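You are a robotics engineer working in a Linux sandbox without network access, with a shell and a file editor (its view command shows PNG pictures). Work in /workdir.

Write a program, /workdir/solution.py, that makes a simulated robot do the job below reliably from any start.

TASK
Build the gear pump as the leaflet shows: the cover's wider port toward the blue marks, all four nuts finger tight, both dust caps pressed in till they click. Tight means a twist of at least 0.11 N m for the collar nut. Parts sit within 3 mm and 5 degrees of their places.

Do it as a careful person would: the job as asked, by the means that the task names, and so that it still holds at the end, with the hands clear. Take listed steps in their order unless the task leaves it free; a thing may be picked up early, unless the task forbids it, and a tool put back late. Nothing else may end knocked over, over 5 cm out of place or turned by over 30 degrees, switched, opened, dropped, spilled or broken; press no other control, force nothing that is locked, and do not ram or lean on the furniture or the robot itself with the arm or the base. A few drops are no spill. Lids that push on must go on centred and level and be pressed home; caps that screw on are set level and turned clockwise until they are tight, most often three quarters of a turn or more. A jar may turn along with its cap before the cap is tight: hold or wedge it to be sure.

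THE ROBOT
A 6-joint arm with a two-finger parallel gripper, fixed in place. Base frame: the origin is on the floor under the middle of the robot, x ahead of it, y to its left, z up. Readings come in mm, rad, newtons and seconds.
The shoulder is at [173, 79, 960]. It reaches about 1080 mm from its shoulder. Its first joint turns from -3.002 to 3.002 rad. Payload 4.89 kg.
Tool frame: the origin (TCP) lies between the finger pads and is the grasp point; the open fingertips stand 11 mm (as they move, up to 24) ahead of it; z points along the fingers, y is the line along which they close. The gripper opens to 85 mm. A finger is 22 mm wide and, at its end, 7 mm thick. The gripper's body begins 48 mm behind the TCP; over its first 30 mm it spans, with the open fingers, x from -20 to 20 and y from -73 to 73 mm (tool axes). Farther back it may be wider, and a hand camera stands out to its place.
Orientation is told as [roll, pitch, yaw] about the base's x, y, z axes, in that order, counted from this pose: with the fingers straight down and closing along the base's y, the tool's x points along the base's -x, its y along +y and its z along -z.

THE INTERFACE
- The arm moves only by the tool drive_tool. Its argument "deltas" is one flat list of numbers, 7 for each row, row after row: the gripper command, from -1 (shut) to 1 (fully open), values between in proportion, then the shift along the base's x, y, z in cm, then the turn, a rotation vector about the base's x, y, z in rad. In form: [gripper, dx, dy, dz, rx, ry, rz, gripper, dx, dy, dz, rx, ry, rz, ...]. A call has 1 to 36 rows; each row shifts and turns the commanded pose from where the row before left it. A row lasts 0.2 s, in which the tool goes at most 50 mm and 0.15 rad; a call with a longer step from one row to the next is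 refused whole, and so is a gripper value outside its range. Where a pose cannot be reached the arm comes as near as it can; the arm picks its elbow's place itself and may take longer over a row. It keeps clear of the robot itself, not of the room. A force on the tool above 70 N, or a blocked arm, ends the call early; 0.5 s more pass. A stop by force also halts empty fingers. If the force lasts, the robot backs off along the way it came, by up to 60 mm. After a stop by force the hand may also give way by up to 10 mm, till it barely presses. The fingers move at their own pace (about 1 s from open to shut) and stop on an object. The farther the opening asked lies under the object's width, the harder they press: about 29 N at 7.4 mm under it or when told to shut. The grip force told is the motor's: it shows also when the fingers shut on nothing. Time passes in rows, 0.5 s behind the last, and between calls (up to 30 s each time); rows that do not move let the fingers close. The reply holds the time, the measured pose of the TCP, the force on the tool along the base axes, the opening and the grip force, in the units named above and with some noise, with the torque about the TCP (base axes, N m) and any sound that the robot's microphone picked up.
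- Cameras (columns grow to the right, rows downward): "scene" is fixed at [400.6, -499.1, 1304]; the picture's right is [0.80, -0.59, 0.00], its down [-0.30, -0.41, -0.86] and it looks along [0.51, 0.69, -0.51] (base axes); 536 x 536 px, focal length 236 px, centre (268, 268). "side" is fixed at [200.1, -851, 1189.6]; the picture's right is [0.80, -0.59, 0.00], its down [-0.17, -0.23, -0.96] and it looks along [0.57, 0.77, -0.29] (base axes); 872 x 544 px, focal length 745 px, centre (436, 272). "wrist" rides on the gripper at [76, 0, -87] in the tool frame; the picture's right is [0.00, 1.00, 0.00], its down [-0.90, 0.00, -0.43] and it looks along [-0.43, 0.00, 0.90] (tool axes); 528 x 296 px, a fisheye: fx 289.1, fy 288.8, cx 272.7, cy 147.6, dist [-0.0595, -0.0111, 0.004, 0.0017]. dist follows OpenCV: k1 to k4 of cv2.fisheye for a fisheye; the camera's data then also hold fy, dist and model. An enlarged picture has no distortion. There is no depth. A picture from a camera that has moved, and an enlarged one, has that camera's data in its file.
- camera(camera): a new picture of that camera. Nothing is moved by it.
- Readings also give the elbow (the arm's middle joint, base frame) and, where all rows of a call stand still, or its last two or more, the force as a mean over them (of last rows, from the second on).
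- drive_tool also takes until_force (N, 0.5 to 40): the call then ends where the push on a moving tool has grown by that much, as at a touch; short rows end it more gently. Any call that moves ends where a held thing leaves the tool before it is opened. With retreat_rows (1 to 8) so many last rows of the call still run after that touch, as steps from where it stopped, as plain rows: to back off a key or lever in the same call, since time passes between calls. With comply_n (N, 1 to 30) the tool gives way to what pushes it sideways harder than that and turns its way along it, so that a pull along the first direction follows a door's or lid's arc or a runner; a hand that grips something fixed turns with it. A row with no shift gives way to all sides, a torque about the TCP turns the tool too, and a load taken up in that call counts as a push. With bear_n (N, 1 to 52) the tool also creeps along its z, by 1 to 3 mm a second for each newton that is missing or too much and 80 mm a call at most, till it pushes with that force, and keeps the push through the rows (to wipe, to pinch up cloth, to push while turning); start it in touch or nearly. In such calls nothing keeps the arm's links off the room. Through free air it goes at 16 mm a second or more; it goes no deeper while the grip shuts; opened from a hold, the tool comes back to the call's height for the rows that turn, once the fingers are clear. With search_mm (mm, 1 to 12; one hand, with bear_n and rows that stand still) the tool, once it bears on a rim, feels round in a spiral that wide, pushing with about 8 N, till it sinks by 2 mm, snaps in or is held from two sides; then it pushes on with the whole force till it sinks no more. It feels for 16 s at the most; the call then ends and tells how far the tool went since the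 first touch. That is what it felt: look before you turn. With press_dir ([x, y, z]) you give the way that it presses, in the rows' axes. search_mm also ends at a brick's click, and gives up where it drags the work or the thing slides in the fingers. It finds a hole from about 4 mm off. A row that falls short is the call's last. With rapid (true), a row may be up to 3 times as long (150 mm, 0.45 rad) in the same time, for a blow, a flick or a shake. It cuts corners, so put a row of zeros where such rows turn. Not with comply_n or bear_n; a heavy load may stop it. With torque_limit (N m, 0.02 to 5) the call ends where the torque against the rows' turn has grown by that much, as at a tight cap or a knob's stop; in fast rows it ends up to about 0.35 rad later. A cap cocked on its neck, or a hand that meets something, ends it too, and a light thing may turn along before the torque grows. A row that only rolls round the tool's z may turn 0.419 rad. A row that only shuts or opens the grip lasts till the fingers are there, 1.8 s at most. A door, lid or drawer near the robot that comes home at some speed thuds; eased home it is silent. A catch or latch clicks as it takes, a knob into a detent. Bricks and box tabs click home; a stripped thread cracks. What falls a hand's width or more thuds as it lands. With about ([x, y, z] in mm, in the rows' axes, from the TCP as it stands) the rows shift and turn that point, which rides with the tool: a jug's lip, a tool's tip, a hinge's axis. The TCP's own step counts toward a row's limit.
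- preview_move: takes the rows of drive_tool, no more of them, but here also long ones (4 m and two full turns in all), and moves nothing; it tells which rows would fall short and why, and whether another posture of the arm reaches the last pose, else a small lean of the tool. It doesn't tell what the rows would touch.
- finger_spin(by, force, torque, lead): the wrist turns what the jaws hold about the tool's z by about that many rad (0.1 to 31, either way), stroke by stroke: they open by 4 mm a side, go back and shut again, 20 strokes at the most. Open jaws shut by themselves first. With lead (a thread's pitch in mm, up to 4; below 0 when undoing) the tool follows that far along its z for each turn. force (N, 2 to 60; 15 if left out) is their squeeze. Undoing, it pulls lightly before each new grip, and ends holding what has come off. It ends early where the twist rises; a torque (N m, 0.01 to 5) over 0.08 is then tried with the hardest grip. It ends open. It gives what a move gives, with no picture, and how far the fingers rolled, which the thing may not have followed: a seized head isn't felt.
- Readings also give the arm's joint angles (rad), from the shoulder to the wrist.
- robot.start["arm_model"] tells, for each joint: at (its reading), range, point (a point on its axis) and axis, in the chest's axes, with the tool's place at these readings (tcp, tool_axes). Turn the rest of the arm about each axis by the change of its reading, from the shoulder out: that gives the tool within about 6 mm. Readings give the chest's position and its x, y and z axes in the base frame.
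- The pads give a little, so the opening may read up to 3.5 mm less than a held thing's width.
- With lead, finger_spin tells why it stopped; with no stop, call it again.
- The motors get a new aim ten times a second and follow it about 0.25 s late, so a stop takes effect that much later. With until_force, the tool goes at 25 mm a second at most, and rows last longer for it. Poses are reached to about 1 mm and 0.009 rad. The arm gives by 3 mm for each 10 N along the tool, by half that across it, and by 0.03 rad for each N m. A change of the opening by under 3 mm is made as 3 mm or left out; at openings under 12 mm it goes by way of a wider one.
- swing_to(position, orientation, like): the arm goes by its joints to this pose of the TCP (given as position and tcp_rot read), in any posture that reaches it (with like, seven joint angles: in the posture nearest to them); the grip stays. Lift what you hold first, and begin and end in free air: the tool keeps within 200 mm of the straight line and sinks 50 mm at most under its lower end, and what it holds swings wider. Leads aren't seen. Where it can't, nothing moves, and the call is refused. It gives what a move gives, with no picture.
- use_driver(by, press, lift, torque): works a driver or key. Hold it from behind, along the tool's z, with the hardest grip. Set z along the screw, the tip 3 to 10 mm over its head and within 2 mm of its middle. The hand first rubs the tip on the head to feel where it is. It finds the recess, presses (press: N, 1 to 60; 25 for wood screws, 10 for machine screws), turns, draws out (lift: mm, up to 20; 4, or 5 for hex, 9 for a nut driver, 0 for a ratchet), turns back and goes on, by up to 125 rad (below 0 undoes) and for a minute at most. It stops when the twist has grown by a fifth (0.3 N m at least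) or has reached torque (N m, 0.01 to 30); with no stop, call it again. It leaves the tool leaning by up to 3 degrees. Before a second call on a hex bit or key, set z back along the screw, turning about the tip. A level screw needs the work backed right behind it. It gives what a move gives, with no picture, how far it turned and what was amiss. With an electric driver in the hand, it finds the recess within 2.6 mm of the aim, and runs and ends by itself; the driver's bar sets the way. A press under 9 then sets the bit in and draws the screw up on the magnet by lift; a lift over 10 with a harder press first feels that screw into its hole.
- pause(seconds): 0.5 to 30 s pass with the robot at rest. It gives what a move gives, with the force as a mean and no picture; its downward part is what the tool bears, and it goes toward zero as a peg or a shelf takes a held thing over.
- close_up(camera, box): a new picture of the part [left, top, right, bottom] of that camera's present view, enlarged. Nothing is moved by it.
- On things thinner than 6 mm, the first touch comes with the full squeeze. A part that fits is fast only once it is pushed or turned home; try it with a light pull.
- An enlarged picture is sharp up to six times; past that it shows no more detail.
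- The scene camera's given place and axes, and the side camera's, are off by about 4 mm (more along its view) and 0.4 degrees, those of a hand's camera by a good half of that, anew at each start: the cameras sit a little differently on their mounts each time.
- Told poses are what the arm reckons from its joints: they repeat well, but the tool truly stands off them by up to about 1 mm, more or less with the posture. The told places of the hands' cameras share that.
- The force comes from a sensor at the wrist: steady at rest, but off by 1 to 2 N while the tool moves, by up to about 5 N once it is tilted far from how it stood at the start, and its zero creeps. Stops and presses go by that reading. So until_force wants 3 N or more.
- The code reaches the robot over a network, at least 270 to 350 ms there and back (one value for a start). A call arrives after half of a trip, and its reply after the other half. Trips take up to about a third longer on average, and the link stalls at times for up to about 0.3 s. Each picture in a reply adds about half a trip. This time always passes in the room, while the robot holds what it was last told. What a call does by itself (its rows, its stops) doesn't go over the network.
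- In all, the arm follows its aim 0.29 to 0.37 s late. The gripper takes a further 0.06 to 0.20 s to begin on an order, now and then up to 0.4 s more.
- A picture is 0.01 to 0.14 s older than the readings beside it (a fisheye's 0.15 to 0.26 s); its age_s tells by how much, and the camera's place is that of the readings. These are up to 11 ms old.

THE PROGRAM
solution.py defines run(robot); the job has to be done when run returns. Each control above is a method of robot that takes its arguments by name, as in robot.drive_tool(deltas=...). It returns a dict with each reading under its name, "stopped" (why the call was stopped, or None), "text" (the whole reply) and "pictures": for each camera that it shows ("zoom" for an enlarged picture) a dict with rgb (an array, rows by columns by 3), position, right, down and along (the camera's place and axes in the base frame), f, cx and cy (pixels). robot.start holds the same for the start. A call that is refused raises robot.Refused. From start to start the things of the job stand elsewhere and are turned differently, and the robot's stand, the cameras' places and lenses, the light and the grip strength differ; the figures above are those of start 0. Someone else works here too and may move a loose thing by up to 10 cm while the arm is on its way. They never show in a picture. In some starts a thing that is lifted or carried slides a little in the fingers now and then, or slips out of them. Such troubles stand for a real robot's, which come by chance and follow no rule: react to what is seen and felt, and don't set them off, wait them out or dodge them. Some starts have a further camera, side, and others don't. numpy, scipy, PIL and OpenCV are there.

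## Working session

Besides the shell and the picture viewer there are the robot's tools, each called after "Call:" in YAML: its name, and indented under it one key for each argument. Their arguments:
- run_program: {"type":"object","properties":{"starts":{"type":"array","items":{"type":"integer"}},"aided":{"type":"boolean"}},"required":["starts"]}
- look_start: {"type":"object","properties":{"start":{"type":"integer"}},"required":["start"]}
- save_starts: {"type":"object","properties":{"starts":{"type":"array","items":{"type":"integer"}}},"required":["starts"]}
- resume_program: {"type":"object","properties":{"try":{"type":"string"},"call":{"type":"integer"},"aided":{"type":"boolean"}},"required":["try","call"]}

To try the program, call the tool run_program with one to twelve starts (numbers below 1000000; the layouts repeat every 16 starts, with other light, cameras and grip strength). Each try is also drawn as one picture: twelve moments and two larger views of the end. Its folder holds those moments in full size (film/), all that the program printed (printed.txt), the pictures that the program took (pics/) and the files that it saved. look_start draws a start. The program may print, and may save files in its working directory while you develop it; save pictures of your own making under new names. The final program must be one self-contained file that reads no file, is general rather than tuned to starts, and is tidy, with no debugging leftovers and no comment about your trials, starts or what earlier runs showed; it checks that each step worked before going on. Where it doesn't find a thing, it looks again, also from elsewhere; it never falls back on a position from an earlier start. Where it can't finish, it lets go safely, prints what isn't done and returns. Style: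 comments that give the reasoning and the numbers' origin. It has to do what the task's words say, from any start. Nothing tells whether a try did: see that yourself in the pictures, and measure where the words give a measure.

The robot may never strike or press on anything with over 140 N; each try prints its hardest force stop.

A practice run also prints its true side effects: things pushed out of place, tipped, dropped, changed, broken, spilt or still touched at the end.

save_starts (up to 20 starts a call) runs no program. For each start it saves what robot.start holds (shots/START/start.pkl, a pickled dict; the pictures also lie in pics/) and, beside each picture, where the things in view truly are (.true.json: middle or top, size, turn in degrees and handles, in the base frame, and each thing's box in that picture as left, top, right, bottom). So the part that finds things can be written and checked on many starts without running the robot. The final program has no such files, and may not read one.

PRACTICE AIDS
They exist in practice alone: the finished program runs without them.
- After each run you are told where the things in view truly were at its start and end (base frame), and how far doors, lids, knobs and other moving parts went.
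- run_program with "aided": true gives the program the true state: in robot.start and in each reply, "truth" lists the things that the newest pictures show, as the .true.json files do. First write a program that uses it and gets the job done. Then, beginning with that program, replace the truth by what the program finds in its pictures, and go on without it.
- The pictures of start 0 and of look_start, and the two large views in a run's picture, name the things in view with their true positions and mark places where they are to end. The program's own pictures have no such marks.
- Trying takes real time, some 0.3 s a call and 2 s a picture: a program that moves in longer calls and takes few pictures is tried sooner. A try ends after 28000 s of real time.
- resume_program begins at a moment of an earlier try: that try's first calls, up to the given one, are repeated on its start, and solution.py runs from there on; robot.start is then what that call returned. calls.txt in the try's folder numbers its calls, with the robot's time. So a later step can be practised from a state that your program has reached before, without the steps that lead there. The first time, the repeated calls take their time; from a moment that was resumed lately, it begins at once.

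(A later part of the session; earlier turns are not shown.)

Call:
run_program:
  starts: [107,109,111,112,113,115,116,117]

```text
start 107: the program ran to its end; ended at 1600 s after 419 calls; force stops 0; side effects: none; picture: runs/030_start107/film.png
truly, at the start (base frame, mm): dowel pin middle [900.0, -262.0, 775.0], turned -90.0 degrees; dowel pin middle [900.0, -304.0, 775.0], turned -90.0 degrees; drive gear middle [766.0, -349.0, 779.0], turned -94.0 degrees; idler gear middle [900.0, -214.0, 795.0], turned -90.0 degrees; thick gear housing middle [722.0, 228.0, 750.0], turned 159.0 degrees; centre plate middle [876.0, 266.0, 745.0], turned 97.0 degrees; narrow gear middle [774.0, -244.0, 745.0], turned -77.0 degrees; narrow gear middle [806.0, 110.0, 745.0], turned 148.0 degrees; thin gear housing middle [735.0, 46.0, 745.0], turned -84.0 degrees; pump cover middle [728.0, 340.0, 752.0], turned -72.0 degrees; collar nut middle [806.0, -85.0, 748.0], turned -66.0 degrees; collar nut middle [827.0, -169.0, 748.0], turned 176.0 degrees; collar nut middle [670.0, -127.0, 748.0], turned 112.0 degrees; collar nut middle [714.0, -152.0, 748.0], turned -124.0 degrees; inlet dust cap middle [761.0, -168.0, 751.0], turned -91.0 degrees; outlet dust cap middle [884.0, -85.0, 749.0], turned -151.0 degrees
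truly, at the end (base frame, mm): dowel pin middle [880.0, 86.0, 803.0], turned -74.0 degrees; dowel pin middle [880.0, 14.0, 803.0], turned -68.0 degrees; drive gear middle [880.0, 62.0, 793.0], turned 20.0 degrees; idler gear middle [880.0, 37.0, 803.0], turned 180.0 degrees; thick gear housing middle [880.0, 50.0, 796.0], turned -90.0 degrees; centre plate middle [881.0, 50.0, 811.0], turned 90.0 degrees; narrow gear middle [881.0, 37.0, 821.0], turned -152.0 degrees; narrow gear middle [880.0, 62.0, 821.0], turned -118.0 degrees; thin gear housing middle [881.0, 50.0, 821.0], turned 90.0 degrees; pump cover middle [881.0, 50.0, 838.0], turned -90.0 degrees; collar nut middle [860.0, 84.0, 858.0], turned 49.0 degrees; collar nut middle [900.0, 16.0, 858.0], turned -67.0 degrees; collar nut middle [860.0, 16.0, 858.0], turned -135.0 degrees; collar nut middle [900.0, 84.0, 858.0], turned -19.0 degrees; inlet dust cap middle [881.0, 63.0, 855.0], turned -166.0 degrees; outlet dust cap middle [881.0, 36.0, 854.0], turned 180.0 degrees
Trouble with the blue cap: the blue cap does not click; it stands 0.7 mm proud.
BUILT
0.2/0.90 0.8/0.91 0.1/0.81 0.3/0.84 0.3/0.90 -0.5/0.84 -0.7/0.91 -0.8/0.89 0.3/0.92 0.0/0.83 -0.3/0.99 0.7/0.98 -0.3/0.98 0.4/0.98 1.8/0.91 1.4/0.86 cpu 122

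start 109: the program ran to its end; ended at 1606 s after 415 calls; force stops 0; side effects: none; picture: runs/030_start109/film.png
truly, at the start (base frame, mm): dowel pin middle [776.0, -244.0, 775.0], turned -76.0 degrees; dowel pin middle [786.0, -285.0, 775.0], turned -76.0 degrees; drive gear middle [680.0, -359.0, 779.0], turned 69.0 degrees; idler gear middle [764.0, -197.0, 795.0], turned -76.0 degrees; thick gear housing middle [637.0, 166.0, 750.0], turned -179.0 degrees; centre plate middle [786.0, 163.0, 745.0], turned -38.0 degrees; narrow gear middle [871.0, -57.0, 745.0], turned 50.0 degrees; narrow gear middle [878.0, 90.0, 745.0], turned 179.0 degrees; thin gear housing middle [645.0, -64.0, 745.0], turned 164.0 degrees; pump cover middle [808.0, 358.0, 752.0], turned -163.0 degrees; collar nut middle [555.0, 129.0, 748.0], turned 58.0 degrees; collar nut middle [980.0, -147.0, 748.0], turned -162.0 degrees; collar nut middle [685.0, -230.0, 748.0], turned 105.0 degrees; collar nut middle [638.0, 68.0, 748.0], turned 109.0 degrees; inlet dust cap middle [930.0, -243.0, 751.0], turned -56.0 degrees; outlet dust cap middle [762.0, -427.0, 749.0], turned 152.0 degrees
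truly, at the end (base frame, mm): dowel pin middle [780.0, 36.0, 803.0], turned -60.0 degrees; dowel pin middle [780.0, -36.0, 803.0], turned -61.0 degrees; drive gear middle [780.0, 13.0, 793.0], turned -162.0 degrees; idler gear middle [780.0, -13.0, 804.0], turned -144.0 degrees; thick gear housing middle [780.0, 0.0, 796.0], turned -90.0 degrees; centre plate middle [780.0, -1.0, 811.0], turned 90.0 degrees; narrow gear middle [780.0, 13.0, 821.0], turned 135.0 degrees; narrow gear middle [781.0, -13.0, 821.0], turned 99.0 degrees; thin gear housing middle [780.0, 0.0, 821.0], turned -90.0 degrees; pump cover middle [781.0, 0.0, 838.0], turned -90.0 degrees; collar nut middle [800.0, 34.0, 858.0], turned 100.0 degrees; collar nut middle [800.0, -34.0, 858.0], turned 52.0 degrees; collar nut middle [760.0, -34.0, 858.0], turned 44.0 degrees; collar nut middle [760.0, 34.0, 858.0], turned 170.0 degrees; inlet dust cap middle [781.0, 13.0, 854.0], turned 49.0 degrees; outlet dust cap middle [781.0, -14.0, 854.0], turned 91.0 degrees
BUILT
0.2/0.95 0.3/0.90 0.4/0.82 0.5/0.83 0.3/0.88 -0.5/0.90 -0.1/0.93 0.7/0.88 0.2/0.93 0.0/0.81 -0.0/0.97 0.6/0.99 0.7/0.98 0.0/0.97 0.1/0.88 0.6/0.89 cpu 129

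start 111: the program did not end by itself; ended at 529 s after 212 calls; force stops 0; side effects: gp drive is still touched; picture: runs/030_start111/film.png
truly, at the start (base frame, mm): dowel pin middle [846.0, -225.0, 775.0], turned -58.0 degrees; dowel pin middle [869.0, -261.0, 775.0], turned -58.0 degrees; drive gear middle [540.0, -290.0, 779.0], turned -141.0 degrees; idler gear middle [821.0, -184.0, 795.0], turned -58.0 degrees; thick gear housing middle [823.0, 137.0, 750.0], turned 85.0 degrees; centre plate middle [627.0, 250.0, 745.0], turned 58.0 degrees; narrow gear middle [591.0, -89.0, 745.0], turned 145.0 degrees; narrow gear middle [639.0, -240.0, 745.0], turned 111.0 degrees; thin gear housing middle [622.0, 74.0, 745.0], turned 31.0 degrees; pump cover middle [870.0, 289.0, 752.0], turned 164.0 degrees; collar nut middle [601.0, -5.0, 748.0], turned -118.0 degrees; collar nut middle [524.0, 65.0, 748.0], turned -85.0 degrees; collar nut middle [846.0, -351.0, 748.0], turned -154.0 degrees; collar nut middle [686.0, -168.0, 748.0], turned 97.0 degrees; inlet dust cap middle [650.0, -18.0, 751.0], turned -35.0 degrees; outlet dust cap middle [550.0, -146.0, 749.0], turned -93.0 degrees
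truly, at the end (base frame, mm): dowel pin middle [730.0, 36.0, 802.0], turned -75.0 degrees; dowel pin middle [730.0, -36.0, 802.0], turned -45.0 degrees; drive gear middle [730.0, 13.0, 914.0], turned 162.0 degrees; idler gear middle [821.0, -184.0, 795.0], turned -58.0 degrees; thick gear housing middle [823.0, 137.0, 750.0], turned 85.0 degrees; centre plate middle [627.0, 250.0, 745.0], turned 58.0 degrees; narrow gear middle [591.0, -89.0, 745.0], turned 145.0 degrees; narrow gear middle [639.0, -240.0, 745.0], turned 111.0 degrees; thin gear housing middle [622.0, 74.0, 745.0], turned 31.0 degrees; pump cover middle [870.0, 289.0, 752.0], turned 164.0 degrees; collar nut middle [601.0, -5.0, 748.0], turned -118.0 degrees; collar nut middle [524.0, 65.0, 748.0], turned -85.0 degrees; collar nut middle [846.0, -351.0, 748.0], turned -154.0 degrees; collar nut middle [686.0, -168.0, 748.0], turned 97.0 degrees; inlet dust cap middle [650.0, -18.0, 751.0], turned -35.0 degrees; outlet dust cap middle [550.0, -146.0, 749.0], turned -93.0 degrees
Trouble with the dowel pin: the dowel pin did not come up: stopped in row 8: the held thing left the tool; the commanded pose is now the measured one.
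  seek0 dowel pin False
  seek1 dowel pin False
 survey 2 missing []

start 112: the program ran to its end; ended at 1747 s after 446 calls; force stops 0; side effects: none; picture: runs/030_start112/film.png
truly, at the start (base frame, mm): dowel pin middle [876.0, -372.0, 775.0], turned -94.0 degrees; dowel pin middle [873.0, -414.0, 775.0], turned -94.0 degrees; drive gear middle [889.0, -3.0, 779.0], turned 83.0 degrees; idler gear middle [880.0, -325.0, 795.0], turned -94.0 degrees; thick gear housing middle [694.0, -1.0, 750.0], turned 99.0 degrees; centre plate middle [745.0, 218.0, 745.0], turned 45.0 degrees; narrow gear middle [921.0, -201.0, 745.0], turned -83.0 degrees; narrow gear middle [777.0, -179.0, 745.0], turned 103.0 degrees; thin gear housing middle [967.0, 206.0, 745.0], turned -83.0 degrees; pump cover middle [635.0, 135.0, 752.0], turned 100.0 degrees; collar nut middle [668.0, -295.0, 748.0], turned 62.0 degrees; collar nut middle [831.0, 99.0, 748.0], turned -87.0 degrees; collar nut middle [936.0, -455.0, 748.0], turned 71.0 degrees; collar nut middle [851.0, -186.0, 748.0], turned 175.0 degrees; inlet dust cap middle [759.0, -82.0, 751.0], turned -82.0 degrees; outlet dust cap middle [936.0, -112.0, 749.0], turned 129.0 degrees
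truly, at the end (base frame, mm): dowel pin middle [830.0, -14.0, 803.0], turned -73.0 degrees; dowel pin middle [830.0, -86.0, 802.0], turned -71.0 degrees; drive gear middle [830.0, -37.0, 793.0], turned 162.0 degrees; idler gear middle [830.0, -63.0, 803.0], turned 1.0 degrees; thick gear housing middle [830.0, -50.0, 796.0], turned 90.0 degrees; centre plate middle [830.0, -50.0, 811.0], turned -90.0 degrees; narrow gear middle [830.0, -62.0, 821.0], turned -153.0 degrees; narrow gear middle [831.0, -37.0, 821.0], turned 171.0 degrees; thin gear housing middle [831.0, -50.0, 821.0], turned 90.0 degrees; pump cover middle [831.0, -50.0, 838.0], turned -90.0 degrees; collar nut middle [850.0, -16.0, 858.0], turned 38.0 degrees; collar nut middle [810.0, -16.0, 858.0], turned -132.0 degrees; collar nut middle [810.0, -84.0, 858.0], turned 42.0 degrees; collar nut middle [850.0, -84.0, 858.0], turned 172.0 degrees; inlet dust cap middle [831.0, -37.0, 854.0], turned -37.0 degrees; outlet dust cap middle [831.0, -64.0, 854.0], turned 91.0 degrees
  push thin housing True
BUILT
0.3/0.95 0.4/0.93 0.4/0.91 0.5/0.91 0.2/0.93 -0.3/0.92 0.2/0.95 -0.4/0.92 0.1/0.94 0.0/0.89 0.1/0.99 0.7/1.00 -0.4/1.00 0.4/1.00 0.4/0.97 0.9/0.97 cpu 176

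start 113: the program ran to its end; ended at 1801 s after 467 calls; force stops 0; side effects: none; picture: runs/030_start113/film.png
truly, at the start (base frame, mm): dowel pin middle [827.0, -279.0, 775.0], turned -90.0 degrees; dowel pin middle [827.0, -321.0, 775.0], turned -90.0 degrees; drive gear middle [694.0, -270.0, 779.0], turned -158.0 degrees; idler gear middle [827.0, -231.0, 795.0], turned -90.0 degrees; thick gear housing middle [568.0, 76.0, 750.0], turned 4.0 degrees; centre plate middle [618.0, 272.0, 745.0], turned 60.0 degrees; narrow gear middle [544.0, 159.0, 745.0], turned -61.0 degrees; narrow gear middle [710.0, -406.0, 745.0], turned 46.0 degrees; thin gear housing middle [554.0, -124.0, 745.0], turned -113.0 degrees; pump cover middle [839.0, 307.0, 752.0], turned 133.0 degrees; collar nut middle [540.0, -342.0, 748.0], turned -165.0 degrees; collar nut middle [769.0, 127.0, 748.0], turned 159.0 degrees; collar nut middle [650.0, -365.0, 748.0], turned 85.0 degrees; collar nut middle [605.0, -290.0, 748.0], turned 121.0 degrees; inlet dust cap middle [539.0, -211.0, 751.0], turned -172.0 degrees; outlet dust cap middle [796.0, -91.0, 749.0], turned -68.0 degrees
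truly, at the end (base frame, mm): dowel pin middle [730.0, 36.0, 803.0], turned -69.0 degrees; dowel pin middle [730.0, -36.0, 803.0], turned -72.0 degrees; drive gear middle [730.0, 13.0, 793.0], turned -53.0 degrees; idler gear middle [730.0, -13.0, 803.0], turned 180.0 degrees; thick gear housing middle [730.0, 0.0, 796.0], turned 90.0 degrees; centre plate middle [731.0, 0.0, 811.0], turned 90.0 degrees; narrow gear middle [730.0, 12.0, 821.0], turned 26.0 degrees; narrow gear middle [730.0, -13.0, 821.0], turned -9.0 degrees; thin gear housing middle [731.0, 0.0, 821.0], turned -90.0 degrees; pump cover middle [730.0, 0.0, 838.0], turned -90.0 degrees; collar nut middle [710.0, -34.0, 858.0], turned 160.0 degrees; collar nut middle [710.0, 34.0, 858.0], turned 105.0 degrees; collar nut middle [750.0, 34.0, 858.0], turned 39.0 degrees; collar nut middle [750.0, -34.0, 858.0], turned 112.0 degrees; inlet dust cap middle [730.0, 13.0, 854.0], turned 129.0 degrees; outlet dust cap middle [730.0, -14.0, 854.0], turned -96.0 degrees
Trouble with the red cap: a move ended early: stopped in row 14: the held thing left the tool; the commanded pose is now the measured one.
BUILT
0.2/0.86 0.4/0.86 0.5/0.78 0.6/0.81 -0.2/0.90 -0.2/0.87 -0.2/0.89 -0.4/0.87 0.2/0.91 0.0/0.78 0.4/0.94 0.2/0.96 0.1/0.98 0.7/0.93 1.1/0.80 0.5/0.82 cpu 158

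start 115: the program ran to its end; ended at 6 s after 2 calls; force stops 0; side effects: none; picture: runs/030_start115/film.png
truly, at the start (base frame, mm): dowel pin middle [761.0, 117.0, 775.0], turned -20.0 degrees; dowel pin middle [800.0, 102.0, 775.0], turned -20.0 degrees; drive gear middle [357.0, 432.0, 779.0], turned -136.0 degrees; idler gear middle [716.0, 133.0, 795.0], turned -20.0 degrees; thick gear housing middle [448.0, 521.0, 750.0], turned -76.0 degrees; centre plate middle [179.0, 650.0, 745.0], turned -170.0 degrees; narrow gear middle [606.0, 272.0, 745.0], turned 5.0 degrees; narrow gear middle [394.0, 214.0, 745.0], turned -57.0 degrees; thin gear housing middle [456.0, 285.0, 745.0], turned 101.0 degrees; pump cover middle [433.0, 741.0, 752.0], turned -83.0 degrees; collar nut middle [326.0, 369.0, 748.0], turned -173.0 degrees; collar nut middle [628.0, 100.0, 748.0], turned -68.0 degrees; collar nut middle [872.0, 221.0, 748.0], turned 51.0 degrees; collar nut middle [530.0, 180.0, 748.0], turned -22.0 degrees; inlet dust cap middle [667.0, 43.0, 751.0], turned -131.0 degrees; outlet dust cap middle [754.0, 254.0, 749.0], turned -110.0 degrees
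truly, at the end (base frame, mm): dowel pin middle [761.0, 117.0, 775.0], turned -20.0 degrees; dowel pin middle [800.0, 102.0, 775.0], turned -20.0 degrees; drive gear middle [357.0, 432.0, 779.0], turned -136.0 degrees; idler gear middle [716.0, 133.0, 795.0], turned -20.0 degrees; thick gear housing middle [448.0, 521.0, 750.0], turned -76.0 degrees; centre plate middle [179.0, 650.0, 745.0], turned -170.0 degrees; narrow gear middle [606.0, 272.0, 745.0], turned 5.0 degrees; narrow gear middle [394.0, 214.0, 745.0], turned -57.0 degrees; thin gear housing middle [456.0, 285.0, 745.0], turned 101.0 degrees; pump cover middle [433.0, 741.0, 752.0], turned -83.0 degrees; collar nut middle [326.0, 369.0, 748.0], turned -173.0 degrees; collar nut middle [628.0, 100.0, 748.0], turned -68.0 degrees; collar nut middle [872.0, 221.0, 748.0], turned 51.0 degrees; collar nut middle [530.0, 180.0, 748.0], turned -22.0 degrees; inlet dust cap middle [667.0, 43.0, 751.0], turned -131.0 degrees; outlet dust cap middle [754.0, 254.0, 749.0], turned -110.0 degrees
Trouble with the first survey: the fixture is not to be seen.
Trouble with the first survey: the fixture is not to be seen.
Trouble with the first survey: the fixture is not to be seen.
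Trouble with the first survey: the fixture is not to be seen.
STOPPED the fixture is not to be seen 0
 cpu 3

start 116: the program ran to its end; ended at 1666 s after 404 calls; force stops 0; side effects: none; picture: runs/030_start116/film.png
truly, at the start (base frame, mm): dowel pin middle [819.0, -459.0, 775.0], turned -79.0 degrees; dowel pin middle [827.0, -500.0, 775.0], turned -79.0 degrees; drive gear middle [921.0, -16.0, 779.0], turned -67.0 degrees; idler gear middle [810.0, -412.0, 795.0], turned -79.0 degrees; thick gear housing middle [664.0, 25.0, 750.0], turned 13.0 degrees; centre plate middle [814.0, 302.0, 745.0], turned 155.0 degrees; narrow gear middle [937.0, -147.0, 745.0], turned -24.0 degrees; narrow gear middle [920.0, -384.0, 745.0], turned 26.0 degrees; thin gear housing middle [625.0, -245.0, 745.0], turned 95.0 degrees; pump cover middle [899.0, 111.0, 752.0], turned 87.0 degrees; collar nut middle [745.0, -45.0, 748.0], turned 161.0 degrees; collar nut middle [713.0, -500.0, 748.0], turned -67.0 degrees; collar nut middle [809.0, -263.0, 748.0], turned 148.0 degrees; collar nut middle [888.0, -190.0, 748.0], turned 6.0 degrees; inlet dust cap middle [698.0, -202.0, 751.0], turned -119.0 degrees; outlet dust cap middle [847.0, -227.0, 749.0], turned 73.0 degrees
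truly, at the end (base frame, mm): dowel pin middle [830.0, -64.0, 803.0], turned -45.0 degrees; dowel pin middle [830.0, -136.0, 803.0], turned -60.0 degrees; drive gear middle [830.0, -87.0, 793.0], turned 18.0 degrees; idler gear middle [830.0, -113.0, 803.0], turned -143.0 degrees; thick gear housing middle [830.0, -100.0, 796.0], turned -90.0 degrees; centre plate middle [830.0, -100.0, 811.0], turned 90.0 degrees; narrow gear middle [830.0, -87.0, 821.0], turned 63.0 degrees; narrow gear middle [830.0, -112.0, 821.0], turned -45.0 degrees; thin gear housing middle [831.0, -100.0, 821.0], turned 90.0 degrees; pump cover middle [831.0, -100.0, 838.0], turned -90.0 degrees; collar nut middle [810.0, -66.0, 858.0], turned 117.0 degrees; collar nut middle [810.0, -134.0, 858.0], turned -65.0 degrees; collar nut middle [850.0, -66.0, 858.0], turned 114.0 degrees; collar nut middle [850.0, -134.0, 858.0], turned 1.0 degrees; inlet dust cap middle [831.0, -87.0, 854.0], turned 165.0 degrees; outlet dust cap middle [831.0, -114.0, 854.0], turned 91.0 degrees
BUILT
-0.1/0.88 0.5/0.91 -0.1/0.79 0.3/0.80 -0.1/0.91 0.1/0.88 -0.3/0.89 -0.5/0.91 -0.3/0.92 0.0/0.80 -0.3/0.93 0.1/0.95 -0.5/0.95 0.8/0.97 0.7/0.83 0.7/0.85 cpu 126

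start 117: the program ran to its end; ended at 1746 s after 455 calls; force stops 0; side effects: none; picture: runs/030_start117/film.png
truly, at the start (base frame, mm): dowel pin middle [706.0, -364.0, 775.0], turned -106.0 degrees; dowel pin middle [694.0, -404.0, 775.0], turned -106.0 degrees; drive gear middle [736.0, -185.0, 754.0], turned -80.0 degrees; idler gear middle [720.0, -318.0, 795.0], turned -106.0 degrees; thick gear housing middle [583.0, -78.0, 750.0], turned 93.0 degrees; centre plate middle [660.0, 122.0, 745.0], turned -13.0 degrees; narrow gear middle [612.0, -229.0, 745.0], turned -90.0 degrees; narrow gear middle [757.0, -198.0, 745.0], turned 178.0 degrees; thin gear housing middle [812.0, 122.0, 745.0], turned 153.0 degrees; pump cover middle [728.0, 313.0, 752.0], turned 1.0 degrees; collar nut middle [707.0, -203.0, 748.0], turned 103.0 degrees; collar nut middle [658.0, -132.0, 748.0], turned -156.0 degrees; collar nut middle [799.0, -427.0, 748.0], turned -132.0 degrees; collar nut middle [664.0, -461.0, 748.0], turned -48.0 degrees; inlet dust cap middle [744.0, -490.0, 751.0], turned 90.0 degrees; outlet dust cap middle [649.0, -176.0, 749.0], turned -76.0 degrees
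truly, at the end (base frame, mm): dowel pin middle [730.0, -14.0, 803.0], turned -74.0 degrees; dowel pin middle [730.0, -86.0, 802.0], turned -75.0 degrees; drive gear middle [730.0, -37.0, 793.0], turned 126.0 degrees; idler gear middle [730.0, -63.0, 803.0], turned 1.0 degrees; thick gear housing middle [730.0, -50.0, 796.0], turned 90.0 degrees; centre plate middle [730.0, -50.0, 811.0], turned -90.0 degrees; narrow gear middle [730.0, -63.0, 821.0], turned -153.0 degrees; narrow gear middle [730.0, -38.0, 821.0], turned 135.0 degrees; thin gear housing middle [730.0, -50.0, 821.0], turned 90.0 degrees; pump cover middle [730.0, -50.0, 838.0], turned -90.0 degrees; collar nut middle [750.0, -84.0, 858.0], turned 53.0 degrees; collar nut middle [710.0, -16.0, 858.0], turned 109.0 degrees; collar nut middle [750.0, -16.0, 858.0], turned 159.0 degrees; collar nut middle [710.0, -84.0, 858.0], turned -136.0 degrees; inlet dust cap middle [730.0, -37.0, 854.0], turned 30.0 degrees; outlet dust cap middle [730.0, -64.0, 854.0], turned 90.0 degrees
Trouble with the narrow gear: the narrow gear is not where it was.
BUILT
0.6/0.91 0.6/0.94 0.6/0.88 0.6/0.88 0.0/0.92 0.2/0.91 0.8/0.92 0.8/0.92 0.6/0.96 0.0/0.75 0.4/0.99 0.8/1.00 0.5/1.00 0.7/0.99 1.2/0.94 0.9/0.97 cpu 152
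```

```bash
cd /workdir && ls && ls runs | tail -30 && wc -l src/*.py && cat dev/build.sh
```

```text
__pycache__
dev
pics
runs
shots
solution.py
src
start0
026_start105
026_start106
026_start108
026_start119
026_start96
026_start98
027_start100
027_start101
027_start102
027_start104
027_start110
027_start114
027_start97
027_start99
028_start16
028_start20
028_start26
028_start29
029_start16
029_start23
029_start26
029_start29
030_start107
030_start109
030_start111
030_start112
030_start113
030_start115
030_start116
030_start117
    66 src/a_head.py
   311 src/b_shapes.py
   259 src/c_vision.py
   167 src/d_arm.py
   348 src/e_scene.py
   244 src/f_cell.py
   105 src/g_grips.py
   339 src/h_handle.py
   225 src/i_build.py
    11 src/z_run.py
  2075 total
#!/bin/bash
# build.sh [extra files]: solution.py from src plus development extras
cd /workdir; cat src/[a-y]_*.py "$@" > solution.py; python3 -m py_compile solution.py && echo built $(wc -l < solution.py) lines
```

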